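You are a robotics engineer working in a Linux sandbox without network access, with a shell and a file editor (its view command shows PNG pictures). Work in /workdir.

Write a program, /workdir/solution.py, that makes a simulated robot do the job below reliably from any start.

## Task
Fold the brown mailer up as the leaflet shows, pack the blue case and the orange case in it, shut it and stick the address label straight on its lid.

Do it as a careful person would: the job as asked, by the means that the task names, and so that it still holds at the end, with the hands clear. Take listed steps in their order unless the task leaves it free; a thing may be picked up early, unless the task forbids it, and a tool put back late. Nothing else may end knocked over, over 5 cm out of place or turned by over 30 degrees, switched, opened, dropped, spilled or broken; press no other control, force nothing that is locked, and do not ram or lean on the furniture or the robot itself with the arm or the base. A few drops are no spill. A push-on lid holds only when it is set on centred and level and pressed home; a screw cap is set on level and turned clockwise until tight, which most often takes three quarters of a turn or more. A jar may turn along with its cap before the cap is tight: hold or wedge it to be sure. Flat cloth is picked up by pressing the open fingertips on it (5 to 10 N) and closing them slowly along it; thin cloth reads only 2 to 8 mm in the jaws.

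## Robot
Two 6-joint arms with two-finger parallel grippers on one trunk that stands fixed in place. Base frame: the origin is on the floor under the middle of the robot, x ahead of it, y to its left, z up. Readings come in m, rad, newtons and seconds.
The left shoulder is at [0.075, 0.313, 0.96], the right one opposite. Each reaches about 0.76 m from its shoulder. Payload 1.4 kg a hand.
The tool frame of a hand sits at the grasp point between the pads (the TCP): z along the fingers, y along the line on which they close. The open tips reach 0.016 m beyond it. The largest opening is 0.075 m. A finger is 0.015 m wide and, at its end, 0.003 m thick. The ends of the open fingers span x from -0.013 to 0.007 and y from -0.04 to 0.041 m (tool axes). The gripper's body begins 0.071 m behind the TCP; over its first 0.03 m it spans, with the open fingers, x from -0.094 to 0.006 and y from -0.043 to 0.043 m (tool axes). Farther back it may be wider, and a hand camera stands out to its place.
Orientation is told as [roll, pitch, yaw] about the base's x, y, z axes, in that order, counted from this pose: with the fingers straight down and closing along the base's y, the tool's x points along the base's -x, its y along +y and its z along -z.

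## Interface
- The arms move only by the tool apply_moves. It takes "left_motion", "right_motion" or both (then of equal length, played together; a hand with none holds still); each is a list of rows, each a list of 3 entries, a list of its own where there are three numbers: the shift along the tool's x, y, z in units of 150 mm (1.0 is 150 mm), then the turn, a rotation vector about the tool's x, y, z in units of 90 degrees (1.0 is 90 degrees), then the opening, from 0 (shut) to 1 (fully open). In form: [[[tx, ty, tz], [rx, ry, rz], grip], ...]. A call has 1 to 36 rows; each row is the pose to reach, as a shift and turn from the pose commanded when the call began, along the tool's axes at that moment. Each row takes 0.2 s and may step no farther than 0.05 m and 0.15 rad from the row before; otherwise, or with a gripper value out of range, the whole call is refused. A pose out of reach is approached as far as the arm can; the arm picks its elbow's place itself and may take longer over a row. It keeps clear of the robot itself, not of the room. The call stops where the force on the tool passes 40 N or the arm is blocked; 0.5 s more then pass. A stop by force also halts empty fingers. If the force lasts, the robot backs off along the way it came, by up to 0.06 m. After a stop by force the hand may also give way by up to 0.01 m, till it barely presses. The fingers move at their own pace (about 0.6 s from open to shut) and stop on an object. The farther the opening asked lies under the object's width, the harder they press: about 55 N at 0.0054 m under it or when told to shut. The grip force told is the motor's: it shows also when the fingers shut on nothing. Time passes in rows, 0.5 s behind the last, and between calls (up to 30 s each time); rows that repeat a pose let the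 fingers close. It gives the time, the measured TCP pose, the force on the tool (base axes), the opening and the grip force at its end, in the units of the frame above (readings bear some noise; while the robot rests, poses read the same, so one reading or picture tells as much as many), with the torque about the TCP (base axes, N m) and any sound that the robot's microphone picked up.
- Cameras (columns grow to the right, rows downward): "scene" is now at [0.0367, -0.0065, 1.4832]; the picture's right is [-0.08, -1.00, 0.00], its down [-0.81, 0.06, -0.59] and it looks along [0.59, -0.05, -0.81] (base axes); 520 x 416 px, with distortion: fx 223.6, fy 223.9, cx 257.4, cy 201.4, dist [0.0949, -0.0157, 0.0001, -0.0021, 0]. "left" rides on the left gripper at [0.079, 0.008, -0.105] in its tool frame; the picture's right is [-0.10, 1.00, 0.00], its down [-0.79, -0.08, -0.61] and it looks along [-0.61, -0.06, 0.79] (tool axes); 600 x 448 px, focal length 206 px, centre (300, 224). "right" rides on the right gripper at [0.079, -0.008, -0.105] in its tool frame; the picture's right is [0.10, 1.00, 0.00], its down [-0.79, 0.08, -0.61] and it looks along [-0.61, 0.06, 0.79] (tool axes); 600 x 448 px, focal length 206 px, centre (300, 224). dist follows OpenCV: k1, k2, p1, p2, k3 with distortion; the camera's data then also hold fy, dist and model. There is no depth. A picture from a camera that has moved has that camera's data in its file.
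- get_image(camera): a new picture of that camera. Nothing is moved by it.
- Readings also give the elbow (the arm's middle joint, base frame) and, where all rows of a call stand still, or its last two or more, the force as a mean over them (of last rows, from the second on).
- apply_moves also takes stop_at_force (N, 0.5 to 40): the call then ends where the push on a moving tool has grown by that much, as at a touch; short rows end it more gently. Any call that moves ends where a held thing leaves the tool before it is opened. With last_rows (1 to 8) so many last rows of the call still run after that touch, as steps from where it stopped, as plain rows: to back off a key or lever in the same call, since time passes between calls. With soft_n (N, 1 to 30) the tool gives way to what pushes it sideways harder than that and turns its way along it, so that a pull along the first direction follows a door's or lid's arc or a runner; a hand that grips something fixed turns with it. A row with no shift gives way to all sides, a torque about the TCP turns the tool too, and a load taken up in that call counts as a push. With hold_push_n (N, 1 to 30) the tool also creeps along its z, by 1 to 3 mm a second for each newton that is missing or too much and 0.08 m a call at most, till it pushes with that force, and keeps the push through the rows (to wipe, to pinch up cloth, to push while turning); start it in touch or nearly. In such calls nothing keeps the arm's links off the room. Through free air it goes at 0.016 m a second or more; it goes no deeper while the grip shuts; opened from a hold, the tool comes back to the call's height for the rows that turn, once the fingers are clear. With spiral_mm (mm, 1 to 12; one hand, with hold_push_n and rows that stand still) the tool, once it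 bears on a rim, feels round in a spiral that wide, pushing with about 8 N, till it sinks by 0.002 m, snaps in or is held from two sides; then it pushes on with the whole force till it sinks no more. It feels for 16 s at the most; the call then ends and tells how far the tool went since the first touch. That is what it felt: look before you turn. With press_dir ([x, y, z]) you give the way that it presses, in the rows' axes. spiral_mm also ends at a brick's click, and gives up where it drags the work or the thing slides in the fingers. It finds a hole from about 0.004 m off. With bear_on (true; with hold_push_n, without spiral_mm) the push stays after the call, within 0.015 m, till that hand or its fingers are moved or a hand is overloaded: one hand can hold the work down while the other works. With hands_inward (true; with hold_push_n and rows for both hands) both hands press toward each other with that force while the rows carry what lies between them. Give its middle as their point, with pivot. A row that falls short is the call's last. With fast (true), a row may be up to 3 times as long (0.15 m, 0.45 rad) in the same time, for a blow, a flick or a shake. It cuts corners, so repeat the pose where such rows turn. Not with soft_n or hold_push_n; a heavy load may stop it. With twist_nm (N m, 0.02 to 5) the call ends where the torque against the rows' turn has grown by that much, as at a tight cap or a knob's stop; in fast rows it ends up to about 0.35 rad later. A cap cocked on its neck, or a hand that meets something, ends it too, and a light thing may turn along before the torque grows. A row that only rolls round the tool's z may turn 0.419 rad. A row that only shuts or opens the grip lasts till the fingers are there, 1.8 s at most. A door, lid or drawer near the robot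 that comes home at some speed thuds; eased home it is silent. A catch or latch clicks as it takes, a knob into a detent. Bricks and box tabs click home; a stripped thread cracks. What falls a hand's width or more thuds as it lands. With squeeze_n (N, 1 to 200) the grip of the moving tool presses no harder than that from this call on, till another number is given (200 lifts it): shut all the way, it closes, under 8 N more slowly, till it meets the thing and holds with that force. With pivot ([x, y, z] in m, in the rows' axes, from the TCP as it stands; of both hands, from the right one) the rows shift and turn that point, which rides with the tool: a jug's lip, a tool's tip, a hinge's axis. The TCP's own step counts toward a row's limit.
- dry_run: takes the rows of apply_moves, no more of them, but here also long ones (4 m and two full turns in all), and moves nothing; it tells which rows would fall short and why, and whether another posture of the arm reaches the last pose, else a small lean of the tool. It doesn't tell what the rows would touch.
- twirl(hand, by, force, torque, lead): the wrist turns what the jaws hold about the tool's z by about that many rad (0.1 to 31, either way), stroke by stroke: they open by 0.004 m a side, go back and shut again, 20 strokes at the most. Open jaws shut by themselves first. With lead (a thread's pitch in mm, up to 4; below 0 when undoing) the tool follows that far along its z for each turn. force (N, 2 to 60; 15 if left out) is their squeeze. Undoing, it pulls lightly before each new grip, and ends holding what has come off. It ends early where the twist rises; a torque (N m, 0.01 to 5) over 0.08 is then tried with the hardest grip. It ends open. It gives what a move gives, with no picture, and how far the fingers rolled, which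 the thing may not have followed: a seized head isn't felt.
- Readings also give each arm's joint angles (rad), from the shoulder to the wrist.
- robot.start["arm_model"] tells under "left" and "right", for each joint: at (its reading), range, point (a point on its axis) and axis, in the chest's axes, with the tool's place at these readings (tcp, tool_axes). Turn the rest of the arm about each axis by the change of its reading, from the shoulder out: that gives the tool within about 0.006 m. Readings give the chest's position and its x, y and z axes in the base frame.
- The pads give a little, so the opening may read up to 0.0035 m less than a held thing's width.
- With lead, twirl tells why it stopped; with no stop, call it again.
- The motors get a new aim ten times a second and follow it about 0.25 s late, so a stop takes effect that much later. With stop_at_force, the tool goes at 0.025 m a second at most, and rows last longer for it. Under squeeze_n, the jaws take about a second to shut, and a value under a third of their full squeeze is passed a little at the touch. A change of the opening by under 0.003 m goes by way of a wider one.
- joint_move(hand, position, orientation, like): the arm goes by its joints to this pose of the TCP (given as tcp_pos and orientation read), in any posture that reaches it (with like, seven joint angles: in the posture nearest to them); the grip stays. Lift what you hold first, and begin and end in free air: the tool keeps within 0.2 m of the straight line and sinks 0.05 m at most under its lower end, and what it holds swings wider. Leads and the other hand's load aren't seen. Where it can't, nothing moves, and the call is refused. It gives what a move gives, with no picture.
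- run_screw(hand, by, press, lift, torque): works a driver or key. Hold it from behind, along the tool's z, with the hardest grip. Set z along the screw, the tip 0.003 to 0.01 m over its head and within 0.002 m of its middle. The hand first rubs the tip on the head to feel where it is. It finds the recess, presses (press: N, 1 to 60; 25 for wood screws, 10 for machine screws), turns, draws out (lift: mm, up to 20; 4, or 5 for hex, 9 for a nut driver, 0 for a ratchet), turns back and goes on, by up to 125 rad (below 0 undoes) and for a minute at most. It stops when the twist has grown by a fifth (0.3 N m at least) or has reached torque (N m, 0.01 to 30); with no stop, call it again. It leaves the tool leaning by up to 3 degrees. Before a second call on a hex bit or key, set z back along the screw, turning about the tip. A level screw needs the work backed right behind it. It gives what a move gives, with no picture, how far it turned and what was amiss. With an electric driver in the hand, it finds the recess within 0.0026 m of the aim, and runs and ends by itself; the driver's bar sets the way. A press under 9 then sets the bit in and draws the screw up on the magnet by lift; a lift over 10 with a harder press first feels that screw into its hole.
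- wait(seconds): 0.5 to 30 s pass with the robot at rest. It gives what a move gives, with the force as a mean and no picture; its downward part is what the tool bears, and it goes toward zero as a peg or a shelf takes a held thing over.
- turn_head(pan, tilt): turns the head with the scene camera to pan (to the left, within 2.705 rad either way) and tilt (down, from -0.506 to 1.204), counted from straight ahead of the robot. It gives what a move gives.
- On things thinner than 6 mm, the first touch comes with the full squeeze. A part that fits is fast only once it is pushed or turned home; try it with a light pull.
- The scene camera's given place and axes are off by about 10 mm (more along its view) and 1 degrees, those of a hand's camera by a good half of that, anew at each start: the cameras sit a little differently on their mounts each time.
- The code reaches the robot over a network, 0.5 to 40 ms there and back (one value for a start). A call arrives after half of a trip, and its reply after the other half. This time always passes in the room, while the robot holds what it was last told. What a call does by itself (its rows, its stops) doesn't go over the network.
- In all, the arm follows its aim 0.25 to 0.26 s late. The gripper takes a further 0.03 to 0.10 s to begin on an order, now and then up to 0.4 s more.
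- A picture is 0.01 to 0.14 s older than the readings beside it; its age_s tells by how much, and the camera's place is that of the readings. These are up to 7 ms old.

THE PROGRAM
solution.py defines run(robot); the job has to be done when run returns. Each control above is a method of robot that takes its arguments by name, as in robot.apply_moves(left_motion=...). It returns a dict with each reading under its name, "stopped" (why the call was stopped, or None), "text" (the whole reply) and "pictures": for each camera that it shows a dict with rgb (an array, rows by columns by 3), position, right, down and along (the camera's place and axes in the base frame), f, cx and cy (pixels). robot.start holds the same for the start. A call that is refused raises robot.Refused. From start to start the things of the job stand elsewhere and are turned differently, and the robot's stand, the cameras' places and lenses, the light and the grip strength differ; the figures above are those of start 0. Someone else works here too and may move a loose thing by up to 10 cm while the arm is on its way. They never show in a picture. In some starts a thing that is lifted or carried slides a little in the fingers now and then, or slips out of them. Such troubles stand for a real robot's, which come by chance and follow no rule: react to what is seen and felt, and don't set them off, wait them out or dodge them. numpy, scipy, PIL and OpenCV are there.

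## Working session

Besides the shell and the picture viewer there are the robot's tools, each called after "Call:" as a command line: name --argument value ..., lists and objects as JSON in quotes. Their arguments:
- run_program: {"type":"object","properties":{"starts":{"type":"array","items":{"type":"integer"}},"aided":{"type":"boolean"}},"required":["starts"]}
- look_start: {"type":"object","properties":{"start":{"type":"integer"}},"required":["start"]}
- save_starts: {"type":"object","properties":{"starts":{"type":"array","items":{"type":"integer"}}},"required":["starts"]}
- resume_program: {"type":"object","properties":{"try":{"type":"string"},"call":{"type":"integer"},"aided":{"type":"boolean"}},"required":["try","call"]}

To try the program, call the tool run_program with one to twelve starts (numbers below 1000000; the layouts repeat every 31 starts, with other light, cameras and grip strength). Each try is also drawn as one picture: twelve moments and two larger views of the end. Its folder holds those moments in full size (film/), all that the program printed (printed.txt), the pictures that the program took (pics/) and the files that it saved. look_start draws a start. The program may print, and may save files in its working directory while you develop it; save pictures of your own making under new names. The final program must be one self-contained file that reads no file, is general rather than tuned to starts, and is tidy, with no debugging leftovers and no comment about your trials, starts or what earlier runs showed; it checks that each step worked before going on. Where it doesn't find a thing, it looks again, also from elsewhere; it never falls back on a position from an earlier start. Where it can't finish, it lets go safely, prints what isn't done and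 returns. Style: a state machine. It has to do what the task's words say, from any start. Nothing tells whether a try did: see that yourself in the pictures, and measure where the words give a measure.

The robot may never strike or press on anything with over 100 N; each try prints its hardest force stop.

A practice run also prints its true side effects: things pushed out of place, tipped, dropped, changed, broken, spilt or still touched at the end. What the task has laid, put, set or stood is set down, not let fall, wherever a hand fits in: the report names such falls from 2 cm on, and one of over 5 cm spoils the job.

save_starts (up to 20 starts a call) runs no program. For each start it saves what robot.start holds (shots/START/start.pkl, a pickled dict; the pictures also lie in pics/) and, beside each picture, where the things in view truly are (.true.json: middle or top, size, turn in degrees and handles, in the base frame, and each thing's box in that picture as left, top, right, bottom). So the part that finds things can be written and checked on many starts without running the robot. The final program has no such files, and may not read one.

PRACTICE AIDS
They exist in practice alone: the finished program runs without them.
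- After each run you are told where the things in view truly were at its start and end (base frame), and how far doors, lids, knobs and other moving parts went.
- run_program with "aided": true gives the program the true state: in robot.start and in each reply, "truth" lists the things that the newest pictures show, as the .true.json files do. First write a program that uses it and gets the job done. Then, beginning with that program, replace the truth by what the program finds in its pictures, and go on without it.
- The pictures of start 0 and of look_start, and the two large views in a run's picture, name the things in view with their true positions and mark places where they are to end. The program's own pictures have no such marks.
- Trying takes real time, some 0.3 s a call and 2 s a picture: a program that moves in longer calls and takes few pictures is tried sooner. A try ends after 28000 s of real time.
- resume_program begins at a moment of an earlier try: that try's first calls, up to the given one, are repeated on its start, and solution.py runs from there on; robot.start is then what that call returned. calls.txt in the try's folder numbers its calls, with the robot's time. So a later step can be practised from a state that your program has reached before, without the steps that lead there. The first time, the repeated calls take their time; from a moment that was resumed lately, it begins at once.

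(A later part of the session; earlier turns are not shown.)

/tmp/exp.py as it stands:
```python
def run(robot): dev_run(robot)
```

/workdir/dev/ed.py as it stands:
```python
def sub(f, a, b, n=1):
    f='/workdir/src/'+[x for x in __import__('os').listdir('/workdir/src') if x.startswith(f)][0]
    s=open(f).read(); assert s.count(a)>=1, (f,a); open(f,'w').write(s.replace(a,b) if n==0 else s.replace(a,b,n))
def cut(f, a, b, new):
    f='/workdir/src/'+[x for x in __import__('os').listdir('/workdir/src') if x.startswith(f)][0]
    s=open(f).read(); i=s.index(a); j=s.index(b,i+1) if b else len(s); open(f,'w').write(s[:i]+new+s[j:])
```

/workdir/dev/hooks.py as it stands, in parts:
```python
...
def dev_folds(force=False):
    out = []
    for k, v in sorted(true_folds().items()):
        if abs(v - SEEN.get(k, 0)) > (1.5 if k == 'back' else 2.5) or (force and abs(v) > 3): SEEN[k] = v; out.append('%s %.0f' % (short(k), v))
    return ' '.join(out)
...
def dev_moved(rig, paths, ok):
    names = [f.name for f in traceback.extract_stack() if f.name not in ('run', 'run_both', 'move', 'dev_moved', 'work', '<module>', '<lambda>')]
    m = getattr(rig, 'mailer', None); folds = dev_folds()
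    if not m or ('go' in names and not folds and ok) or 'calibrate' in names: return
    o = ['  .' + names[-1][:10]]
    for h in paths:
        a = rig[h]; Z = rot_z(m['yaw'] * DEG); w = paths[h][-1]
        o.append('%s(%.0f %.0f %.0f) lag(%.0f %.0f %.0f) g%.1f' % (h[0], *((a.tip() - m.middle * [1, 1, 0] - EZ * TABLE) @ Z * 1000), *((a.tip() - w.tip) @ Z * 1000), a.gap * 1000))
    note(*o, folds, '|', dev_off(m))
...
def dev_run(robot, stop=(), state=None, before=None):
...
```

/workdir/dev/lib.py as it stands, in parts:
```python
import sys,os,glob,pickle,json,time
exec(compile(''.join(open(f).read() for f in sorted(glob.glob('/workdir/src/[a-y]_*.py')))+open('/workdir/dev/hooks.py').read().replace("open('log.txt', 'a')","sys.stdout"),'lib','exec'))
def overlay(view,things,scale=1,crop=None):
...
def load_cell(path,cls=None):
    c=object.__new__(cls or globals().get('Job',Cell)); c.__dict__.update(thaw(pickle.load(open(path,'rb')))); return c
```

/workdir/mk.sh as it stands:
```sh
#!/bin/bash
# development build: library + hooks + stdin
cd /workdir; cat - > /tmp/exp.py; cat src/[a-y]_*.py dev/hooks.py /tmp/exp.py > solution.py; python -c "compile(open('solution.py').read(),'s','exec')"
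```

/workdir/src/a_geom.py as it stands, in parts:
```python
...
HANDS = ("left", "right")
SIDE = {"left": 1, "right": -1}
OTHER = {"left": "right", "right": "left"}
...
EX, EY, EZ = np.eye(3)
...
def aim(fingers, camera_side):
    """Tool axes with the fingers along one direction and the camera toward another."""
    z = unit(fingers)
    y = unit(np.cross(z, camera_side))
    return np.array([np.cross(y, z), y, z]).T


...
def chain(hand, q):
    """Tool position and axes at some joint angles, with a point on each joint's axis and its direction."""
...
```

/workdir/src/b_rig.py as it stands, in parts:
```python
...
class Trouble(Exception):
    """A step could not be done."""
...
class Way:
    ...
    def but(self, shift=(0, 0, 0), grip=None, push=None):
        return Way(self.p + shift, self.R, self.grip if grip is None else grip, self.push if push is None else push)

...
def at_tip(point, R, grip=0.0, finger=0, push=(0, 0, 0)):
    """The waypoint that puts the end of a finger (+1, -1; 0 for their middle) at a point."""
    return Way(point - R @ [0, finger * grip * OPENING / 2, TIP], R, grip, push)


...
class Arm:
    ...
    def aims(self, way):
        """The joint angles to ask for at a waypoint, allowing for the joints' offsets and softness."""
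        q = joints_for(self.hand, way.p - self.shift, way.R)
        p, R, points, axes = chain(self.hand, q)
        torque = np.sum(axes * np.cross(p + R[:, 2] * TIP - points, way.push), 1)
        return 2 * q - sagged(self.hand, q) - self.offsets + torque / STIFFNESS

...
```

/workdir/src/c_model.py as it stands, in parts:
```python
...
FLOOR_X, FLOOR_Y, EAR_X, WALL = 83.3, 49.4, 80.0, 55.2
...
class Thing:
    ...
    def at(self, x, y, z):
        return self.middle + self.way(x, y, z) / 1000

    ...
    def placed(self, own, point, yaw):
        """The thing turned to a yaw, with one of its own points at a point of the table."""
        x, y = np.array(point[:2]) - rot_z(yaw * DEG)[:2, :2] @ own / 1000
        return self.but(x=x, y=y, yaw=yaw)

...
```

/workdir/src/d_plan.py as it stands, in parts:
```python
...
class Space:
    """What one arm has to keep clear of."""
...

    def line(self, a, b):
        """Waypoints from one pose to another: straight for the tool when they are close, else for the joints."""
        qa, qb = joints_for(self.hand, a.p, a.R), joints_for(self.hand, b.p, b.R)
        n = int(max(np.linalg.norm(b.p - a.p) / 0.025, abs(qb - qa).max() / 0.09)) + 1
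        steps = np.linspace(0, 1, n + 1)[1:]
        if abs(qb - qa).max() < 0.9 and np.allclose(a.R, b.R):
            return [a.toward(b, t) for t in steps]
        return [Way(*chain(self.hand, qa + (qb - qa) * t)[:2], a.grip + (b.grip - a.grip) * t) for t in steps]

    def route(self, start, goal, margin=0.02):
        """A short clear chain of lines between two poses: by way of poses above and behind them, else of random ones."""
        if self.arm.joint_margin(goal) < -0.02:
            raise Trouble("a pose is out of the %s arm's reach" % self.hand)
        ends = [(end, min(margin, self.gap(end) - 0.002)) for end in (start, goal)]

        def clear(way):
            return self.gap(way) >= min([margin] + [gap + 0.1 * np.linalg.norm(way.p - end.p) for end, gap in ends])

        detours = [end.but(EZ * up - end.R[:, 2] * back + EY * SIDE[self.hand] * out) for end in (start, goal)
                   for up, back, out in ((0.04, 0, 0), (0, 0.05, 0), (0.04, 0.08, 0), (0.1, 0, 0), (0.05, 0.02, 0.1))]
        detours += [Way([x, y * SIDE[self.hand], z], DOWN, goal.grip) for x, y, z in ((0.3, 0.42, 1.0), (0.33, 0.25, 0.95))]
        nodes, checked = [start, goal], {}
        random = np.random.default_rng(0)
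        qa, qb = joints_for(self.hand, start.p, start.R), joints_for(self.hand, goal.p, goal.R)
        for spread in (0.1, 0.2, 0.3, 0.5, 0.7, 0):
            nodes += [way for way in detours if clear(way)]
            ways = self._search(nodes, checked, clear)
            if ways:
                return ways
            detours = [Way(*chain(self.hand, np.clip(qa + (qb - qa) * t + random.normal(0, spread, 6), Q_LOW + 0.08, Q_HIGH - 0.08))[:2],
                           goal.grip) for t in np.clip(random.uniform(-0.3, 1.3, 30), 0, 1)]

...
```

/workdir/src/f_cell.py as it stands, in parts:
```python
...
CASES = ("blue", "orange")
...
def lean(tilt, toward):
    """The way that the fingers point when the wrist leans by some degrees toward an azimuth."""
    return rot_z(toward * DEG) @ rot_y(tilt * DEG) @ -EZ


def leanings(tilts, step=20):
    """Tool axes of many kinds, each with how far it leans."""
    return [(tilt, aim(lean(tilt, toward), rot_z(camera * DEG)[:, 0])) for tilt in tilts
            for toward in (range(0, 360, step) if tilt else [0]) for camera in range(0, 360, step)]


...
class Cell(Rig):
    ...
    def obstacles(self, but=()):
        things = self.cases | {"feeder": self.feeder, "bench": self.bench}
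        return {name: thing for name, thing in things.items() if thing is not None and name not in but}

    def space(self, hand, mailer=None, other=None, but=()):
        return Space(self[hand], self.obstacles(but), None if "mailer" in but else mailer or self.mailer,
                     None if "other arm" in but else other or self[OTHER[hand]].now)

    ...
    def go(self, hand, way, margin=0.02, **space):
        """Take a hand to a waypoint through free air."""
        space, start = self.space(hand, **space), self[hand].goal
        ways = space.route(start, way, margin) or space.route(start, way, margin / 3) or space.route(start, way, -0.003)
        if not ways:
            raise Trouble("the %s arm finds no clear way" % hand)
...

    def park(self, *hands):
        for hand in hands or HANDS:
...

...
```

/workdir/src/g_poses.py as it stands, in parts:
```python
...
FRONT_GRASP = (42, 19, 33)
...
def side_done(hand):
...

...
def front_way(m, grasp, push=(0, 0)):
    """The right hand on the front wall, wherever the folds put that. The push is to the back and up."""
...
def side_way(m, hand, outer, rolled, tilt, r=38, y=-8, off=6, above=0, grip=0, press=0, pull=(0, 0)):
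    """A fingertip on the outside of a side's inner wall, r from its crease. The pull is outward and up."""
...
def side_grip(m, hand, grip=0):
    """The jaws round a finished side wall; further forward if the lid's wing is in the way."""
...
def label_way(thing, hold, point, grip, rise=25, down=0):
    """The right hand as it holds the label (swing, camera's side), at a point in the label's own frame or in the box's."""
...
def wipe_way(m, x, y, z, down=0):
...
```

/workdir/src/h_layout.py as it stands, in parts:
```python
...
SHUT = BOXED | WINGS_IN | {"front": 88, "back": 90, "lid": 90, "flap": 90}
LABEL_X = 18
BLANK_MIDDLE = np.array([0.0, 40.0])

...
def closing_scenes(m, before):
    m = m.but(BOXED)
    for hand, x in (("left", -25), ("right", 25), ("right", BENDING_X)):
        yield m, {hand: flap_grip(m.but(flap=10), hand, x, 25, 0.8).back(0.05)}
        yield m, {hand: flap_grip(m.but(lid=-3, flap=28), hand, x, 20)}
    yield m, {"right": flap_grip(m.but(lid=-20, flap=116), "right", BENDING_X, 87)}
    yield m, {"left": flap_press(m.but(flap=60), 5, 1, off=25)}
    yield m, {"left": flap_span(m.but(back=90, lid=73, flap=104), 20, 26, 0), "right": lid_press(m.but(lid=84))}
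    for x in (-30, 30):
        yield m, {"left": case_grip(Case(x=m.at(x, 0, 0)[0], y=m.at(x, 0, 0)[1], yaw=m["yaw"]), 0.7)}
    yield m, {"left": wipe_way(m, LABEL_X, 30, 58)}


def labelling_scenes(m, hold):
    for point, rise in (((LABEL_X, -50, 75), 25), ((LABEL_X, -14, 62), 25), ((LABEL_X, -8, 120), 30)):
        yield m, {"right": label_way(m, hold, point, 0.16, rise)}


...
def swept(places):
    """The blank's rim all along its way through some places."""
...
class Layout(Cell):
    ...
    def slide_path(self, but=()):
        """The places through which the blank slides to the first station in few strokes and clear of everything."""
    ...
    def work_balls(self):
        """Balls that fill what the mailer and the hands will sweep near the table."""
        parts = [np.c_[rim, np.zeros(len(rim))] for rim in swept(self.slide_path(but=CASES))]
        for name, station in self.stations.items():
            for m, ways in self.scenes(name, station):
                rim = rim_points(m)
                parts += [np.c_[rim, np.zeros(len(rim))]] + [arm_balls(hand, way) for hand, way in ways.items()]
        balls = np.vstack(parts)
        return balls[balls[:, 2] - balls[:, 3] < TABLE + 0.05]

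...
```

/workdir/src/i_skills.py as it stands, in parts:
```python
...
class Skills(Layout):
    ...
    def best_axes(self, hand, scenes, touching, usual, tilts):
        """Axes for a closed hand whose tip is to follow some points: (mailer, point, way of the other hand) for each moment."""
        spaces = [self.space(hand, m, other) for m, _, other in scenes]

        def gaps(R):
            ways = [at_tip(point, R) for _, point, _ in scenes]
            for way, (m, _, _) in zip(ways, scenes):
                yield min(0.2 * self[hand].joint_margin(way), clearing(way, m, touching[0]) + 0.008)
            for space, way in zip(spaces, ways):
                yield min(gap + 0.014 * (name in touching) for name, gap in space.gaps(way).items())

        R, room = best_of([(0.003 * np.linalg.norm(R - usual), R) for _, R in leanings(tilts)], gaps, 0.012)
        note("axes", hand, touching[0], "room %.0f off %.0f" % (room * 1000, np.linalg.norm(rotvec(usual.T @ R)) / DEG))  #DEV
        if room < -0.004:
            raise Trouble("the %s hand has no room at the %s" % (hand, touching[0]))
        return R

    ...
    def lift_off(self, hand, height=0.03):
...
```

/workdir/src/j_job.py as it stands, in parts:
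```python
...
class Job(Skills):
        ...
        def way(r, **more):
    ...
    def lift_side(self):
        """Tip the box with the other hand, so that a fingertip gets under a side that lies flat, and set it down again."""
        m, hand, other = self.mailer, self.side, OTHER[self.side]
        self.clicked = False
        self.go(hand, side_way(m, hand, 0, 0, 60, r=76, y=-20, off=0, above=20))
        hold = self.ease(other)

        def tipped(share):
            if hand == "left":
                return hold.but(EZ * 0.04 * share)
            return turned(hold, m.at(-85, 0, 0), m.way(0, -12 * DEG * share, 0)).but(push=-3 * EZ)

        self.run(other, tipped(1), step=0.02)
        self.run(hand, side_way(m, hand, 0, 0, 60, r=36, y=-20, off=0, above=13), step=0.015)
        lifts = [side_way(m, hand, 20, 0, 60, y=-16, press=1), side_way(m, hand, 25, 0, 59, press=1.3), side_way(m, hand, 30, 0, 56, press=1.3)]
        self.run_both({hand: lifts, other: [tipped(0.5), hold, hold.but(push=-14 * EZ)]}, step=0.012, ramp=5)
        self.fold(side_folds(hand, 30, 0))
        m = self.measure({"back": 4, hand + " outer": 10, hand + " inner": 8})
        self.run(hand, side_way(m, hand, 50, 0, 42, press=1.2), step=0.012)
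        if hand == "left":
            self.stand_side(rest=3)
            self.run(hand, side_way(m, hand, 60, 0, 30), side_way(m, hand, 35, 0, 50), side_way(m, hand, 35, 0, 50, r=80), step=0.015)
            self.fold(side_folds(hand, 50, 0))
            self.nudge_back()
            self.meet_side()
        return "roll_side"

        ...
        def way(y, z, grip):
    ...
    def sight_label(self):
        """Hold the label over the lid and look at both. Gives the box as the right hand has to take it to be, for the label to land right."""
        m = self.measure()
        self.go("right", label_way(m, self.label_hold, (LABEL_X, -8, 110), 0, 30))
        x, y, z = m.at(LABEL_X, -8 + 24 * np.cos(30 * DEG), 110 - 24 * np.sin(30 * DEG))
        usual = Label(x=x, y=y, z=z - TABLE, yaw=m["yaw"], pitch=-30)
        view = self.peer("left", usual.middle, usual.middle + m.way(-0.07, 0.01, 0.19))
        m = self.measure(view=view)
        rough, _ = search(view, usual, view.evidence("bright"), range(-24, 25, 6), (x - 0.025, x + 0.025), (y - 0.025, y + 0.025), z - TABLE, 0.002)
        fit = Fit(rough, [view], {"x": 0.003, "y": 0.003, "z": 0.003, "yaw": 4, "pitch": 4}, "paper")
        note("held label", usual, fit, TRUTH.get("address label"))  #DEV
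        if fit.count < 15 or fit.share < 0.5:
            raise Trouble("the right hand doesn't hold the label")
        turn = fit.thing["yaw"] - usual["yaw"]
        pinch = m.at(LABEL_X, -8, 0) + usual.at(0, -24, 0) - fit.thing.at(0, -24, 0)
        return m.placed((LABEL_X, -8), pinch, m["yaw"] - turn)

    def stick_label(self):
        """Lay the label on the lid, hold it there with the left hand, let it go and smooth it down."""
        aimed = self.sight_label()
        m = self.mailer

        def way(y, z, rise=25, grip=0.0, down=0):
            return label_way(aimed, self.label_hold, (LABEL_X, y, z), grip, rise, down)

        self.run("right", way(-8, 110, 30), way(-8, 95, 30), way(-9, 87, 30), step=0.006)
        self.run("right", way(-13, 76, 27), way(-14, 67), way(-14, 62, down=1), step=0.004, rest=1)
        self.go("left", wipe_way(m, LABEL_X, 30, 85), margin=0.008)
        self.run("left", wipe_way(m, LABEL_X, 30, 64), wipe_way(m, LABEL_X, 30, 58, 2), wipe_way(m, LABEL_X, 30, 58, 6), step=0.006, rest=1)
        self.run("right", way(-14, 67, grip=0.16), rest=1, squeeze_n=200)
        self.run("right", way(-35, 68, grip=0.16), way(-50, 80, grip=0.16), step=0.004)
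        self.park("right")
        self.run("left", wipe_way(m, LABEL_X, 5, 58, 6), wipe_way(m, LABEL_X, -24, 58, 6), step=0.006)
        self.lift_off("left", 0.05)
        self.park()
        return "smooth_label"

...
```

```bash
cd /workdir; cat > /tmp/e.py <<'E'
exec(open('/workdir/dev/ed.py').read())
sub('i','''                yield min(gap + 0.014 * (name in touching) for name, gap in space.gaps(way).items())''',
'''                gaps = space.gaps(way)
                yield min(gap + 0.014 * (name in touching) for name, gap in gaps.items())
                yield 0.25 * min(gaps[name] for name in space.blocks)''')
sub('i','''        def gaps(R):
            ways = [at_tip(point, R) for _, point, _ in scenes]''','''        def rooms(R):
            ways = [at_tip(point, R) for _, point, _ in scenes]''')
sub('i','''leanings(tilts)], gaps, 0.012)''','''leanings(tilts)], rooms, 0.012)''')
cut('d','''        ends = [(end, min(margin''','''        detours = [end.but''','''        ends = [(end, self.rooms(end) - 0.002) for end in (start, goal)]

        def clear(way):
            needed = np.min([room + 0.1 * np.linalg.norm(way.p - end.p) for end, room in ends], 0)
            return all(self.rooms(way) >= np.minimum(needed, margin))

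''')
sub('d','''    def line(self, a, b):''','''    def rooms(self, way):
        """The least gap to anything, and the least one to what stands about on the table."""
        gaps = self.gaps(way)
        return np.array([min(gaps.values()), min((gaps[name] for name in self.blocks), default=1.0)])

    def line(self, a, b):''')
# lift_side: check
sub('j','''hand + " outer": 10, hand + " inner": 8})
        self.run(hand, side_way(m, hand, 50''','''hand + " outer": 10, hand + " inner": 8})
        if m[hand + " outer"] < 9:
            raise Trouble("the fingertip didn't get under the %s side" % hand)
        self.run(hand, side_way(m, hand, 50''')
# label further to the front
sub('h','LABEL_X = 18\n','LABEL_X, LABEL_PINCH = 16, -16\n')
sub('h','''    yield m, {"left": wipe_way(m, LABEL_X, 30, 58)}''','''    yield m, {"left": wipe_way(m, LABEL_X, 24, 58)}''')
sub('h','''    for point, rise in (((LABEL_X, -50, 75), 25), ((LABEL_X, -14, 62), 25), ((LABEL_X, -8, 120), 30)):
        yield m, {"right": label_way(m, hold, point, 0.16, rise)}''','''    for y, z, rise in ((-38, 75, 25), (-6, 62, 25), (0, 120, 30)):
        yield m, {"right": label_way(m, hold, (LABEL_X, LABEL_PINCH + y, z), 0.16, rise)}''')
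sub('j','(LABEL_X, -8, 110), 0, 30)','(LABEL_X, LABEL_PINCH, 110), 0, 30)')
sub('j','m.at(LABEL_X, -8 + 24','m.at(LABEL_X, LABEL_PINCH + 24')
sub('j','m.at(LABEL_X, -8, 0)','m.at(LABEL_X, LABEL_PINCH, 0)')
sub('j','m.placed((LABEL_X, -8),','m.placed((LABEL_X, LABEL_PINCH),')
cut('j','''            return label_way(aimed''','''        self.lift_off("left", 0.05)''','''            return label_way(aimed, self.label_hold, (LABEL_X, LABEL_PINCH + y, z), grip, rise, down)

        def wipe(y, z, down=0):
            return wipe_way(m, LABEL_X, y, z, down)

        self.run("right", way(0, 110, 30), way(0, 95, 30), way(-1, 87, 30), step=0.006)
        self.run("right", way(-5, 76, 27), way(-6, 67), way(-6, 62, down=1), step=0.004, rest=1)
        self.go("left", wipe(23, 85), margin=0.008)
        self.run("left", wipe(23, 64), wipe(23, 58, 2), wipe(23, 58, 6), step=0.006, rest=1)
        self.run("right", way(-6, 67, grip=0.16), rest=1, squeeze_n=200)
        self.run("right", way(-27, 68, grip=0.16), way(-38, 80, grip=0.16), step=0.004)
        self.park("right")
        self.run("left", wipe(-2, 58, 6), wipe(-28, 58, 6), step=0.006)
''')
E
python /tmp/e.py; cat > /tmp/b.py <<'E'
exec(open('/workdir/dev/lib.py').read())
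import sys
N=[]
def note(*a): N.append(' '.join(map(show,a[3:])))
class Stop(Exception): pass
for d in (sorted(glob.glob('runs/106_*'))+['runs/101_start%d'%k for k in (11,14,15,16,18,20,21)]+['runs/100_start%d'%k for k in (0,1,2,3,4,6,7,9,12)])[int(sys.argv[1])::2]:
    N.clear()
    c=load_cell(d+'/at_stand_front.pkl'); [a.__dict__.setdefault('load',None) for a in c.arms.values()]
    for hand in HANDS:
        m=c.mailer=c.stations[hand].but(front=87,back=76 if hand=='left' else 83).but(side_done('left') if hand=='right' else {}); s=-SIDE[hand]
        w=front_way(m,FRONT_GRASP) if hand=='left' else side_grip(m,'left'); o=c[OTHER[hand]]; o.read=chain(o.hand,o.aims(w))[:2]; o.gap=0.002
        for wall,k,spot in (("back", 1, (35, 17)), ("front", -1, (31, 27))):
            panel='%s %s ear'%(hand,wall); usual=aim(lean(40, 90 - 90 * s - 25 * k * s), -s * EX)
            def on(angle, m=m):
                point, Q = m.but({panel: angle}).on(panel, s*(EAR_X+spot[0]),k*(FLOOR_Y+spot[1]), -4.5)
                return point + EZ * 0.006 * (angle < -20), Q
            scenes = [(state.but({panel: max(a, 0)}), on(a, state)[0], None) for state in [m]+[m.but(back=92)]*(k>0) for a in (-30, 0, 35, 70, 105, 135, 158)]
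            try:
                R=c.best_axes(hand,scenes,(panel,),m.R@usual,(20,30,40,50,60)); N[-1]+=' blk %.0f;'%(1000*min(c.space(hand,st).rooms(at_tip(p,R))[1] for st,p,_ in scenes))
            except Trouble as e: N[-1]+=' NO;'
    print(d[-8:],*N,flush=True)
E
python /tmp/b.py 0 > /tmp/b0 & python /tmp/b.py 1 > /tmp/b1; wait; cat /tmp/b0 /tmp/b1 | sed 's/room/r/g; s/ off / o/g'
```

```text
_start10 r 5 o23 blk 35; r 10 o12 blk 92; r 5 o11 blk 55; r 7 o20 blk 71;
_start17 r 5 o32 blk 49; r 10 o29 blk 81; r 6 o19 blk 130; r 10 o31 blk 153;
_start23 r 6 o20 blk 85; r 11 o15 blk 129; r 3 o9 blk 18; r 9 o24 blk 37;
_start25 r 6 o20 blk 31; r 11 o15 blk 78; r 2 o23 blk 58; r 1 o32 blk 10;
_start28 r 6 o19 blk 97; r 11 o14 blk 97; r 5 o11 blk 86; r 7 o20 blk 96;
_start30 r 5 o32 blk 91; r 10 o29 blk 114; r 6 o19 blk 132; r 10 o31 blk 134;
_start11 r 2 o20 blk 10; r 10 o16 blk 68; r 6 o22 blk 64; r 10 o47 blk 95;
_start15 r 5 o18 blk 52; r 10 o4 blk 100; r 6 o19 blk 50; r 10 o6 blk 61;
_start18 r 5 o18 blk 34; r 10 o29 blk 65; r 6 o22 blk 80; r 10 o47 blk 118;
_start21 r 6 o20 blk 108; r 11 o15 blk 139; r 6 o22 blk 62; r 10 o47 blk 93;
0_start1 r 4 o23 blk 85; r 10 o26 blk 131; r 6 o22 blk 34; r 10 o47 blk 69;
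0_start3 r 5 o32 blk 43; r 10 o29 blk 74; r 6 o19 blk 156; r 10 o6 blk 152;
0_start6 r 6 o20 blk 56; r 11 o15 blk 105; r 5 o31 blk 31; r 10 o27 blk 62;
0_start9 r 5 o23 blk 53; r 10 o12 blk 114; r 3 o22 blk 86; r 10 o47 blk 116;
_start13 r 5 o32 blk 91; r 10 o29 blk 108; r 6 o19 blk 117; r 10 o31 blk 140;
_start19 r 4 o11 blk 119; r 10 o4 blk 113; r 6 o19 blk 153; r 10 o6 blk 138;
_start24 r 4 o23 blk 28; r 9 o12 blk 111; r 3 o23 blk 33; r 10 o47 blk 59;
_start27 r 5 o18 blk 101; r 10 o29 blk 123; r 6 o22 blk 26; r 10 o47 blk 79;
_start29 r 6 o20 blk 37; r 10 o16 blk 91; r 5 o31 blk 36; r 7 o55 blk 101;
6_start8 r 6 o20 blk 57; r 10 o36 blk 109; r 6 o41 blk 61; r 4 o32 blk 88;
_start14 r 5 o32 blk 83; r 10 o29 blk 115; r 6 o19 blk 112; r 10 o31 blk 138;
_start16 r 5 o18 blk 40; r 10 o29 blk 73; r 6 o19 blk 113; r 8 o6 blk 119;
_start20 r 4 o23 blk 34; r 10 o26 blk 92; r 6 o22 blk 30; r 10 o47 blk 67;
0_start0 r 5 o18 blk 38; r 10 o29 blk 70; r 6 o19 blk 77; r 10 o6 blk 83;
0_start2 r 6 o19 blk 48; r 11 o14 blk 59; r 6 o19 blk 111; r 10 o31 blk 75;
0_start4 r 6 o19 blk 38; r 11 o14 blk 83; r 3 o22 blk 79; r 10 o47 blk 109;
0_start7 r 5 o18 blk 96; r 10 o29 blk 123; r 5 o31 blk 58; r 7 o55 blk 107;
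_start12 r 5 o32 blk 52; r 10 o29 blk 84; r 6 o19 blk 104; r 10 o31 blk 129;
```

```bash
cd /workdir; cat > /tmp/e.py <<'E'
exec(open('/workdir/dev/ed.py').read())
sub('h','''        parts = [np.c_[rim, np.zeros(len(rim))] for rim in swept(self.slide_path(but=CASES))]
''','''        parts = [np.c_[rim, np.zeros(len(rim))] for rim in swept(self.slide_path(but=CASES))]
        parts.append([*self.stations["left"].at(-195, 55, 0), 0.07])  # the left hand's body at the back ear
''')
s=open('/workdir/dev/hooks.py').read()
s=s.replace('''    m = getattr(rig, 'mailer', None); folds = dev_folds()
''','''    m = getattr(rig, 'mailer', None); folds = dev_folds()
    if m and rig.bench:
        for h in paths:
            near = {k: round(v * 1000) for k, v in Space(rig[h], rig.obstacles()).gaps(rig[h].now).items() if v < 0.004 and k in rig.obstacles() and not (k in CASES and 'case' in ' '.join(names))}
            if near and not (names[-1] in ('take_label', 'shut') and h == 'right' and 'take_label' in names): note('  NEAR', names[-1], h, near)
''')
open('/workdir/dev/hooks.py','w').write(s)
E
python /tmp/e.py; ./mk.sh <<'E'
def run(robot): dev_run(robot)
E
```

```text
(no output)
```

Call:
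run_program --starts '[42,53,57,56,36,55,31,32,33,34,35,37]' --aided true

```text
start 42: the program ran to its end; ended at 906 s after 473 calls; force stops 0; side effects: none; picture: runs/107_start42/film.png
truly, at the start (base frame, m): brown mailer middle [0.414, 0.058, 0.741], turned 37.0 degrees; blue case middle [0.458, 0.371, 0.748], turned -168.0 degrees; brown mailer inside top [0.412, 0.062, 0.743], turned 37.0 degrees; orange case middle [0.652, 0.268, 0.748], turned 16.0 degrees; address label middle [0.445, -0.245, 0.815], turned -93.0 degrees; brown mailer tuck flap middle [0.28, 0.238, 0.741], turned to -0.0 degrees (shut 90.0, open 0.0); brown mailer left inner wall middle [0.276, -0.045, 0.741], turned to -0.0 degrees (shut 90.0, open 0.0); brown mailer left wall top middle [0.3, -0.027, 0.741], turned to -0.0 degrees (shut 90.0, open 0.0); brown mailer lid middle [0.322, 0.18, 0.741], turned to -0.0 degrees (shut 90.0, open 0.0); brown mailer right lid wing middle [0.396, 0.236, 0.741], turned to 0.0 degrees (shut 90.0, open 0.0); brown mailer left outer wall middle [0.325, -0.008, 0.741], turned to -0.0 degrees (shut 90.0, open 0.0); brown mailer left front ear middle [0.378, -0.063, 0.741], turned to -0.0 degrees (shut 90.0, open 0.0); brown mailer left back ear middle [0.288, 0.058, 0.741], turned to 0.0 degrees (shut 90.0, open 0.0); brown mailer left lid wing middle [0.249, 0.125, 0.741], turned to 0.0 degrees (shut 90.0, open 0.0); brown mailer back wall middle [0.368, 0.12, 0.741], turned to -0.0 degrees (shut 90.0, open 0.0); brown mailer right back ear middle [0.45, 0.18, 0.741], turned to 0.0 degrees (shut 90.0, open 0.0)
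truly, at the end (base frame, m): brown mailer middle [0.466, 0.068, 0.741], turned -77.0 degrees; address label middle [0.472, 0.051, 0.796], turned -77.0 degrees; yellow lead middle [0.363, 0.562, 0.743]; green lead middle [0.447, 0.562, 0.743]; label feeder middle [0.493, -0.248, 0.777], turned -93.0 degrees; yellow plug middle [0.34, 0.688, 0.747], turned 5.0 degrees; brown mailer left wall top middle [0.449, 0.147, 0.797], turned to 83.5 degrees (shut 90.0, open 0.0); yellow plug middle [0.386, 0.688, 0.747], turned 1.0 degrees; green knurled adaptor middle [0.51, -0.625, 0.767], turned -90.0 degrees; brown mailer left front ear middle [0.418, 0.14, 0.77], turned to 89.8 degrees (shut 90.0, open 0.0); brown mailer left outer wall middle [0.448, 0.15, 0.769], turned to 89.5 degrees (shut 90.0, open 0.0); green plug middle [0.424, 0.688, 0.747], turned 177.0 degrees; brown mailer left inner wall middle [0.45, 0.143, 0.771], turned to 95.7 degrees (shut 90.0, open 0.0); green plug middle [0.47, 0.688, 0.747], turned 1.0 degrees; brown mailer lid middle [0.467, 0.069, 0.794], turned to 91.4 degrees (shut 90.0, open 0.0); brown mailer front wall middle [0.414, 0.057, 0.768], turned to 81.7 degrees (shut 90.0, open 0.0)
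truly, parts that move: brown mailer tuck flap turns from 90 (shut) to 0 (open) degrees: -0 at the start, -0 to 117 on the way, 87.9 at the end; brown mailer left inner wall turns from 90 (shut) to 0 (open) degrees: -0 at the start, -4.4 to 107.9 on the way, 95.7 at the end; brown mailer left wall top turns from 90 (shut) to 0 (open) degrees: -0 at the start, -2.9 to 94.6 on the way, 83.5 at the end; brown mailer lid turns from 90 (shut) to 0 (open) degrees: -0 at the start, -1.8 to 100 on the way, 91.4 at the end; brown mailer right lid wing turns from 90 (shut) to 0 (open) degrees: 0 at the start, 0 to 158.3 on the way, 92.1 at the end; brown mailer left outer wall turns from 90 (shut) to 0 (open) degrees: -0 at the start, -0 to 90.5 on the way, 89.5 at the end; brown mailer left front ear turns from 90 (shut) to 0 (open) degrees: -0 at the start, -1.1 to 151.6 on the way, 89.8 at the end; brown mailer left back ear turns from 90 (shut) to 0 (open) degrees: 0 at the start, -5.4 to 159 on the way, 89.3 at the end

start 53: the program ran to its end; ended at 867 s after 449 calls; force stops 0; side effects: none; picture: runs/107_start53/film.png
truly, at the start (base frame, m): brown mailer middle [0.443, -0.041, 0.741], turned -15.0 degrees; blue case middle [0.383, 0.3, 0.748], turned -168.0 degrees; brown mailer inside top [0.444, -0.037, 0.743], turned -15.0 degrees; orange case middle [0.626, 0.235, 0.748], turned -180.0 degrees; address label middle [0.495, -0.363, 0.815], turned -90.0 degrees; brown mailer left front ear middle [0.325, -0.087, 0.741], turned to -0.0 degrees (shut 90.0, open 0.0); brown mailer front wall middle [0.422, -0.115, 0.741], turned to 0.0 degrees (shut 90.0, open 0.0); brown mailer left outer wall middle [0.336, -0.012, 0.741],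 turned to -0.0 degrees (shut 90.0, open 0.0); brown mailer left wall top middle [0.306, -0.003, 0.741], turned to -0.0 degrees (shut 90.0, open 0.0); brown mailer left inner wall middle [0.277, 0.004, 0.741], turned to -0.0 degrees (shut 90.0, open 0.0); brown mailer left back ear middle [0.365, 0.059, 0.741], turned to 0.0 degrees (shut 90.0, open 0.0); brown mailer right front ear middle [0.52, -0.14, 0.741], turned to -0.0 degrees (shut 90.0, open 0.0); brown mailer back wall middle [0.463, 0.034, 0.741], turned to -0.0 degrees (shut 90.0, open 0.0); brown mailer left lid wing middle [0.394, 0.131, 0.741], turned to 0.0 degrees (shut 90.0, open 0.0); brown mailer right outer wall middle [0.55, -0.07, 0.741], turned to -0.0 degrees (shut 90.0, open 0.0); brown mailer right wall top middle [0.58, -0.078, 0.741], turned to -0.0 degrees (shut 90.0, open 0.0)
truly, at the end (base frame, m): brown mailer middle [0.469, 0.072, 0.741], turned -79.0 degrees; address label middle [0.473, 0.055, 0.796], turned -79.0 degrees; yellow lead middle [0.363, 0.462, 0.743]; green lead middle [0.447, 0.462, 0.743]; yellow plug middle [0.34, 0.588, 0.747], turned 5.0 degrees; yellow plug middle [0.386, 0.588, 0.747], turned 1.0 degrees; green plug middle [0.424, 0.588, 0.747], turned 177.0 degrees; label feeder middle [0.543, -0.363, 0.777], turned -90.0 degrees; green plug middle [0.47, 0.588, 0.747], turned 1.0 degrees; brown mailer left wall top middle [0.453, 0.151, 0.797], turned to 84.1 degrees (shut 90.0, open 0.0); brown mailer left front ear middle [0.421, 0.144, 0.77], turned to 89.8 degrees (shut 90.0, open 0.0); brown mailer left outer wall middle [0.452, 0.154, 0.769], turned to 89.5 degrees (shut 90.0, open 0.0); brown mailer left inner wall middle [0.453, 0.147, 0.771],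 turned to 95.1 degrees (shut 90.0, open 0.0); brown mailer lid middle [0.469, 0.072, 0.794], turned to 91.4 degrees (shut 90.0, open 0.0); green knurled adaptor middle [0.51, -0.725, 0.767], turned -90.0 degrees; brown mailer front wall middle [0.416, 0.062, 0.768], turned to 81.9 degrees (shut 90.0, open 0.0)
truly, parts that move: brown mailer left front ear turns from 90 (shut) to 0 (open) degrees: -0 at the start, -0.9 to 156 on the way, 89.8 at the end; brown mailer front wall turns from 90 (shut) to 0 (open) degrees: 0 at the start, -4 to 86.2 on the way, 81.9 at the end; brown mailer left outer wall turns from 90 (shut) to 0 (open) degrees: -0 at the start, -0 to 90.5 on the way, 89.5 at the end; brown mailer left wall top turns from 90 (shut) to 0 (open) degrees: -0 at the start, -2.1 to 91.7 on the way, 84.1 at the end; brown mailer left inner wall turns from 90 (shut) to 0 (open) degrees: -0 at the start, -2.7 to 109.9 on the way, 95.1 at the end; brown mailer left back ear turns from 90 (shut) to 0 (open) degrees: 0 at the start, -4.8 to 156.9 on the way, 89.4 at the end; brown mailer right front ear turns from 90 (shut) to 0 (open) degrees: -0 at the start, -0 to 153.8 on the way, 89.7 at the end; brown mailer back wall turns from 90 (shut) to 0 (open) degrees: -0 at the start, -0 to 139.9 on the way, 91.4 at the end

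start 57: the program ran to its end; ended at 826 s after 436 calls; force stops 0; side effects: none; picture: runs/107_start57/film.png
truly, at the start (base frame, m): brown mailer middle [0.34, 0.022, 0.741], turned -70.0 degrees; blue case middle [0.593, 0.284, 0.748], turned 173.0 degrees; brown mailer inside top [0.343, 0.023, 0.743], turned -70.0 degrees; orange case middle [0.457, 0.29, 0.748], turned 161.0 degrees; address label middle [0.514, -0.293, 0.815], turned -75.0 degrees; brown mailer left back ear middle [0.376, 0.143, 0.741], turned to 0.0 degrees (shut 90.0, open 0.0); brown mailer left inner wall middle [0.281, 0.183, 0.741], turned to -0.0 degrees (shut 90.0, open 0.0); brown mailer left wall top middle [0.291, 0.155, 0.741], turned to -0.0 degrees (shut 90.0, open 0.0); brown mailer left lid wing middle [0.452, 0.16, 0.741], turned to 0.0 degrees (shut 90.0, open 0.0); brown mailer left outer wall middle [0.302, 0.126, 0.741], turned to -0.0 degrees (shut 90.0, open 0.0); brown mailer front wall middle [0.268, -0.005, 0.741], turned to 0.0 degrees (shut 90.0, open 0.0); brown mailer right front ear middle [0.304, -0.099, 0.741], turned to -0.0 degrees (shut 90.0, open 0.0); brown mailer right outer wall middle [0.378, -0.083, 0.741], turned to -0.0 degrees (shut 90.0, open 0.0); brown mailer right wall top middle [0.388, -0.112, 0.741], turned to -0.0 degrees (shut 90.0, open 0.0); brown mailer left front ear middle [0.234, 0.091, 0.741], turned to -0.0 degrees (shut 90.0, open 0.0); brown mailer back wall middle [0.412, 0.048, 0.741], turned to -0.0 degrees (shut 90.0, open 0.0)
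truly, at the end (base frame, m): brown mailer middle [0.451, 0.063, 0.741], turned -79.0 degrees; address label middle [0.456, 0.046, 0.796], turned -79.0 degrees; yellow lead middle [0.313, 0.512, 0.743]; green lead middle [0.397, 0.512, 0.743]; yellow plug middle [0.29, 0.638, 0.747], turned 5.0 degrees; yellow plug middle [0.336, 0.638, 0.747], turned 1.0 degrees; green plug middle [0.374, 0.638, 0.747], turned 178.0 degrees; green plug middle [0.42, 0.638, 0.747], turned 1.0 degrees; label feeder middle [0.56, -0.28, 0.777], turned -75.0 degrees; brown mailer left wall top middle [0.436, 0.142, 0.797], turned to 83.0 degrees (shut 90.0, open 0.0); green knurled adaptor middle [0.46, -0.675, 0.767], turned -90.0 degrees; brown mailer left front ear middle [0.404, 0.135, 0.77], turned to 89.8 degrees (shut 90.0, open 0.0); brown mailer left outer wall middle [0.435, 0.145, 0.769], turned to 89.5 degrees (shut 90.0, open 0.0); brown mailer left inner wall middle [0.436, 0.138, 0.771], turned to 96.2 degrees (shut 90.0, open 0.0); brown mailer lid middle [0.452, 0.063, 0.794], turned to 91.4 degrees (shut 90.0, open 0.0); yellow knurled adaptor middle [0.58, -0.675, 0.767], turned -90.0 degrees
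truly, parts that move: brown mailer left back ear turns from 90 (shut) to 0 (open) degrees: 0 at the start, -5 to 157.9 on the way, 89.4 at the end; brown mailer left inner wall turns from 90 (shut) to 0 (open) degrees: -0 at the start, -2 to 110.1 on the way, 96.2 at the end; brown mailer left wall top turns from 90 (shut) to 0 (open) degrees: -0 at the start, -1.8 to 92.5 on the way, 83 at the end; brown mailer left lid wing turns from 90 (shut) to 0 (open) degrees: 0 at the start, 0 to 171.9 on the way, 99.3 at the end; brown mailer left outer wall turns from 90 (shut) to 0 (open) degrees: -0 at the start, -0 to 90.5 on the way, 89.5 at the end; brown mailer front wall turns from 90 (shut) to 0 (open) degrees: 0 at the start, -3.8 to 86.5 on the way, 81.6 at the end; brown mailer right front ear turns from 90 (shut) to 0 (open) degrees: -0 at the start, -0 to 155.4 on the way, 89.8 at the end; brown mailer right outer wall turns from 90 (shut) to 0 (open) degrees: -0 at the start, -1.6 to 91.3 on the way, 89.6 at the end

start 56: the program ran to its end; ended at 574 s after 315 calls; force stops 0; side effects: none; picture: runs/107_start56/film.png
truly, at the start (base frame, m): brown mailer middle [0.373, 0.093, 0.741], turned -112.0 degrees; blue case middle [0.389, 0.398, 0.748], turned -147.0 degrees; brown mailer inside top [0.376, 0.091, 0.743], turned -112.0 degrees; orange case middle [0.494, 0.328, 0.748], turned 147.0 degrees; address label middle [0.347, -0.169, 0.815], turned -100.0 degrees; brown mailer right front ear middle [0.264, 0.028, 0.741], turned to -0.0 degrees (shut 90.0, open 0.0); brown mailer right wall top middle [0.319, -0.038, 0.741], turned to -0.0 degrees (shut 90.0, open 0.0); brown mailer right outer wall middle [0.331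, -0.01, 0.741], turned to -0.0 degrees (shut 90.0, open 0.0); brown mailer right inner wall middle [0.308, -0.066, 0.741], turned to -0.0 degrees (shut 90.0, open 0.0); brown mailer left front ear middle [0.341, 0.215, 0.741], turned to -0.0 degrees (shut 90.0, open 0.0); brown mailer front wall middle [0.302, 0.122, 0.741], turned to 0.0 degrees (shut 90.0, open 0.0); brown mailer right back ear middle [0.404, -0.029, 0.741], turned to 0.0 degrees (shut 90.0, open 0.0); brown mailer left wall top middle [0.426, 0.224, 0.741], turned to -0.0 degrees (shut 90.0, open 0.0); brown mailer left outer wall middle [0.415, 0.196, 0.741], turned to -0.0 degrees (shut 90.0, open 0.0); brown mailer left inner wall middle [0.438, 0.252, 0.741], turned to -0.0 degrees (shut 90.0, open 0.0); label feeder middle [0.394, -0.178, 0.777], turned -100.0 degrees
truly, at the end (base frame, m): brown mailer middle [0.436, 0.056, 0.741], turned -78.0 degrees; blue case middle [0.454, 0.468, 0.748], turned 89.0 degrees; brown mailer inside top [0.44, 0.057, 0.743], turned -78.0 degrees; orange case middle [0.606, 0.394, 0.748], turned 90.0 degrees; address label middle [0.347, -0.169, 0.815], turned -100.0 degrees; yellow lead middle [0.313, 0.612, 0.743]; green knurled adaptor middle [0.46, -0.575, 0.767], turned -90.0 degrees; green lead middle [0.397, 0.612, 0.743]; label feeder middle [0.394, -0.178, 0.777], turned -100.0 degrees; brown mailer left lid wing middle [0.477, 0.159, 0.844], turned to 1.3 degrees (shut 90.0, open 0.0); brown mailer left wall top middle [0.42, 0.135, 0.797], turned to 85.3 degrees (shut 90.0, open 0.0); brown mailer left inner wall middle [0.421, 0.131, 0.77], turned to 93.9 degrees (shut 90.0, open 0.0); brown mailer left back ear middle [0.451, 0.141, 0.77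], turned to 89.3 degrees (shut 90.0, open 0.0); yellow knurled adaptor middle [0.58, -0.575, 0.767], turned -90.0 degrees; fittings board middle [0.55, -0.605, 0.748], turned -90.0 degrees; yellow plug middle [0.336, 0.738, 0.747], turned 1.0 degrees
truly, parts that move: brown mailer right front ear turns from 90 (shut) to 0 (open) degrees: -0 at the start, -0 to 153.2 on the way, 89.3 at the end; brown mailer right wall top turns from 90 (shut) to 0 (open) degrees: -0 at the start, -0 to 87.9 on the way, 78.9 at the end; brown mailer right outer wall turns from 90 (shut) to 0 (open) degrees: -0 at the start, -1.6 to 91.1 on the way, 89.5 at the end; brown mailer right inner wall turns from 90 (shut) to 0 (open) degrees: -0 at the start, -0 to 110.1 on the way, 100.2 at the end; brown mailer left front ear turns from 90 (shut) to 0 (open) degrees: -0 at the start, -1 to 156.7 on the way, 89.3 at the end; brown mailer front wall turns from 90 (shut) to 0 (open) degrees: 0 at the start, -3.8 to 88.3 on the way, 82.3 at the end; brown mailer right back ear turns from 90 (shut) to 0 (open) degrees: 0 at the start, -5 to 153.2 on the way, 89.4 at the end; brown mailer left wall top turns from 90 (shut) to 0 (open) degrees: -0 at the start, -1.6 to 92.6 on the way, 85.3 at the end
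Stopped, as the orange case has been moved. Not done: blue case, orange case, lid, label.

start 36: the program ran to its end; ended at 1031 s after 529 calls; force stops 0; side effects: none; picture: runs/107_start36/film.png
truly, at the start (base frame, m): brown mailer middle [0.488, -0.024, 0.741], turned 100.0 degrees; blue case middle [0.442, 0.272, 0.748], turned -165.0 degrees; brown mailer inside top [0.484, -0.025, 0.743], turned 100.0 degrees; orange case middle [0.355, 0.271, 0.748], turned 4.0 degrees; address label middle [0.5, -0.318, 0.815], turned -70.0 degrees; brown mailer left lid wing middle [0.354, -0.141, 0.741], turned to 0.0 degrees (shut 90.0, open 0.0); brown mailer lid middle [0.338, -0.051, 0.741], turned to -0.0 degrees (shut 90.0, open 0.0); brown mailer tuck flap middle [0.268, -0.063, 0.741], turned to -0.0 degrees (shut 90.0, open 0.0); brown mailer back wall middle [0.412, -0.038, 0.741], turned to -0.0 degrees (shut 90.0, open 0.0); brown mailer left back ear middle [0.432, -0.137, 0.741], turned to 0.0 degrees (shut 90.0, open 0.0); brown mailer right lid wing middle [0.322, 0.04, 0.741], turned to 0.0 degrees (shut 90.0, open 0.0); brown mailer right back ear middle [0.396, 0.063, 0.741], turned to 0.0 degrees (shut 90.0, open 0.0); brown mailer left outer wall middle [0.508, -0.133, 0.741], turned to -0.0 degrees (shut 90.0, open 0.0); brown mailer left wall top middle [0.513, -0.164, 0.741], turned to -0.0 degrees (shut 90.0, open 0.0); brown mailer left inner wall middle [0.518, -0.193, 0.741], turned to -0.0 degrees (shut 90.0, open 0.0); brown mailer right outer wall middle [0.469, 0.085, 0.741], turned to -0.0 degrees (shut 90.0, open 0.0)
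truly, at the end (base frame, m): brown mailer middle [0.484, 0.147, 0.741], turned -92.0 degrees; blue case middle [0.477, 0.168, 0.751], turned -89.0 degrees; brown mailer inside top [0.488, 0.147, 0.743], turned -92.0 degrees; orange case middle [0.487, 0.106, 0.751], turned -84.0 degrees; address label middle [0.5, -0.318, 0.815], turned -70.0 degrees; yellow lead middle [0.313, 0.512, 0.743]; green lead middle [0.397, 0.512, 0.743]; brown mailer tuck flap middle [0.436, 0.149, 0.865], turned to 15.9 degrees (shut 90.0, open 0.0); yellow plug middle [0.29, 0.638, 0.747], turned 5.0 degrees; yellow plug middle [0.336, 0.638, 0.747], turned 1.0 degrees; brown mailer left lid wing middle [0.486, 0.216, 0.811], turned to 99.2 degrees (shut 90.0, open 0.0); brown mailer left wall top middle [0.488, 0.227, 0.797], turned to 80.2 degrees (shut 90.0, open 0.0); brown mailer left front ear middle [0.456, 0.228, 0.77], turned to 89.8 degrees (shut 90.0, open 0.0); green plug middle [0.374, 0.638, 0.747], turned 177.0 degrees; label feeder middle [0.546, -0.302, 0.777], turned -70.0 degrees; green plug middle [0.42, 0.638, 0.747], turned 1.0 degrees
truly, parts that move: brown mailer left lid wing turns from 90 (shut) to 0 (open) degrees: 0 at the start, -0.1 to 171.8 on the way, 99.2 at the end; brown mailer lid turns from 90 (shut) to 0 (open) degrees: -0 at the start, -2.4 to 89 on the way, 50.2 at the end; brown mailer tuck flap turns from 90 (shut) to 0 (open) degrees: -0 at the start, -6.7 to 116.9 on the way, 15.9 at the end; brown mailer back wall turns from 90 (shut) to 0 (open) degrees: -0 at the start, -0 to 139.5 on the way, 91.2 at the end; brown mailer left back ear turns from 90 (shut) to 0 (open) degrees: 0 at the start, -5.2 to 156.8 on the way, 89.4 at the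 end; brown mailer right lid wing turns from 90 (shut) to 0 (open) degrees: 0 at the start, -1.2 to 172 on the way, 100.4 at the end; brown mailer right back ear turns from 90 (shut) to 0 (open) degrees: 0 at the start, -4.1 to 159.2 on the way, 89.4 at the end; brown mailer left outer wall turns from 90 (shut) to 0 (open) degrees: -0 at the start, -0 to 90.5 on the way, 89.6 at the end
Stopped, as the lid doesn't stay shut. Not done: lid, label.

start 55: the program ran to its end; ended at 804 s after 445 calls; force stops 0; side effects: none; picture: runs/107_start55/film.png
truly, at the start (base frame, m): brown mailer middle [0.347, 0.094, 0.741], turned -76.0 degrees; blue case middle [0.533, 0.29, 0.748], turned -140.0 degrees; brown mailer inside top [0.351, 0.095, 0.743], turned -76.0 degrees; orange case middle [0.498, 0.432, 0.748], turned 89.0 degrees; address label middle [0.5, -0.164, 0.815], turned -118.0 degrees; brown mailer right front ear middle [0.298, -0.022, 0.741], turned to -0.0 degrees (shut 90.0, open 0.0); brown mailer front wall middle [0.273, 0.076, 0.741], turned to 0.0 degrees (shut 90.0, open 0.0); brown mailer right outer wall middle [0.374, -0.013, 0.741], turned to -0.0 degrees (shut 90.0, open 0.0); brown mailer right wall top middle [0.381, -0.043, 0.741], turned to -0.0 degrees (shut 90.0, open 0.0); brown mailer right inner wall middle [0.389, -0.072, 0.741], turned to -0.0 degrees (shut 90.0, open 0.0); brown mailer right back ear middle [0.445, 0.014, 0.741], turned to 0.0 degrees (shut 90.0, open 0.0); brown mailer left inner wall middle [0.306, 0.261, 0.741], turned to -0.0 degrees (shut 90.0, open 0.0); brown mailer left front ear middle [0.25, 0.175, 0.741], turned to -0.0 degrees (shut 90.0, open 0.0); brown mailer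 back wall middle [0.422, 0.113, 0.741], turned to -0.0 degrees (shut 90.0, open 0.0); brown mailer left wall top middle [0.313, 0.232, 0.741], turned to -0.0 degrees (shut 90.0, open 0.0); brown mailer left outer wall middle [0.321, 0.202, 0.741], turned to -0.0 degrees (shut 90.0, open 0.0)
truly, at the end (base frame, m): brown mailer middle [0.469, 0.064, 0.741], turned -78.0 degrees; address label middle [0.474, 0.046, 0.796], turned -78.0 degrees; yellow lead middle [0.313, 0.612, 0.743]; green knurled adaptor middle [0.46, -0.575, 0.767], turned -90.0 degrees; green lead middle [0.397, 0.612, 0.743]; brown mailer left wall top middle [0.452, 0.142, 0.797], turned to 80.9 degrees (shut 90.0, open 0.0); brown mailer left front ear middle [0.421, 0.135, 0.77], turned to 89.8 degrees (shut 90.0, open 0.0); brown mailer left outer wall middle [0.451, 0.145, 0.769], turned to 89.6 degrees (shut 90.0, open 0.0); brown mailer left inner wall middle [0.453, 0.138, 0.771], turned to 98.2 degrees (shut 90.0, open 0.0); yellow knurled adaptor middle [0.58, -0.575, 0.767], turned -90.0 degrees; fittings board middle [0.55, -0.605, 0.748], turned -90.0 degrees; yellow plug middle [0.336, 0.738, 0.747], turned 1.0 degrees; label feeder middle [0.542, -0.186, 0.777], turned -118.0 degrees; green plug middle [0.374, 0.738, 0.747], turned 177.0 degrees; green plug middle [0.42, 0.738, 0.747], turned 1.0 degrees; brown mailer lid middle [0.469, 0.064, 0.794], turned to 91.4 degrees (shut 90.0, open 0.0)
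truly, parts that move: brown mailer right front ear turns from 90 (shut) to 0 (open) degrees: -0 at the start, -0 to 157.2 on the way, 89.8 at the end; brown mailer front wall turns from 90 (shut) to 0 (open) degrees: 0 at the start, -3.2 to 86.1 on the way, 81.4 at the end; brown mailer right outer wall turns from 90 (shut) to 0 (open) degrees: -0 at the start, -1.8 to 91.2 on the way, 89.6 at the end; brown mailer right wall top turns from 90 (shut) to 0 (open) degrees: -0 at the start, -0 to 86 on the way, 79.5 at the end; brown mailer right inner wall turns from 90 (shut) to 0 (open) degrees: -0 at the start, -0 to 110.5 on the way, 99.6 at the end; brown mailer right back ear turns from 90 (shut) to 0 (open) degrees: 0 at the start, -4.6 to 152.7 on the way, 89.4 at the end; brown mailer left inner wall turns from 90 (shut) to 0 (open) degrees: -0 at the start, -1.6 to 107.4 on the way, 98.2 at the end; brown mailer left front ear turns from 90 (shut) to 0 (open) degrees: -0 at the start, -0.9 to 148.5 on the way, 89.8 at the end

start 31: the program ran to its end; ended at 940 s after 491 calls; force stops 0; side effects: none; picture: runs/107_start31/film.png
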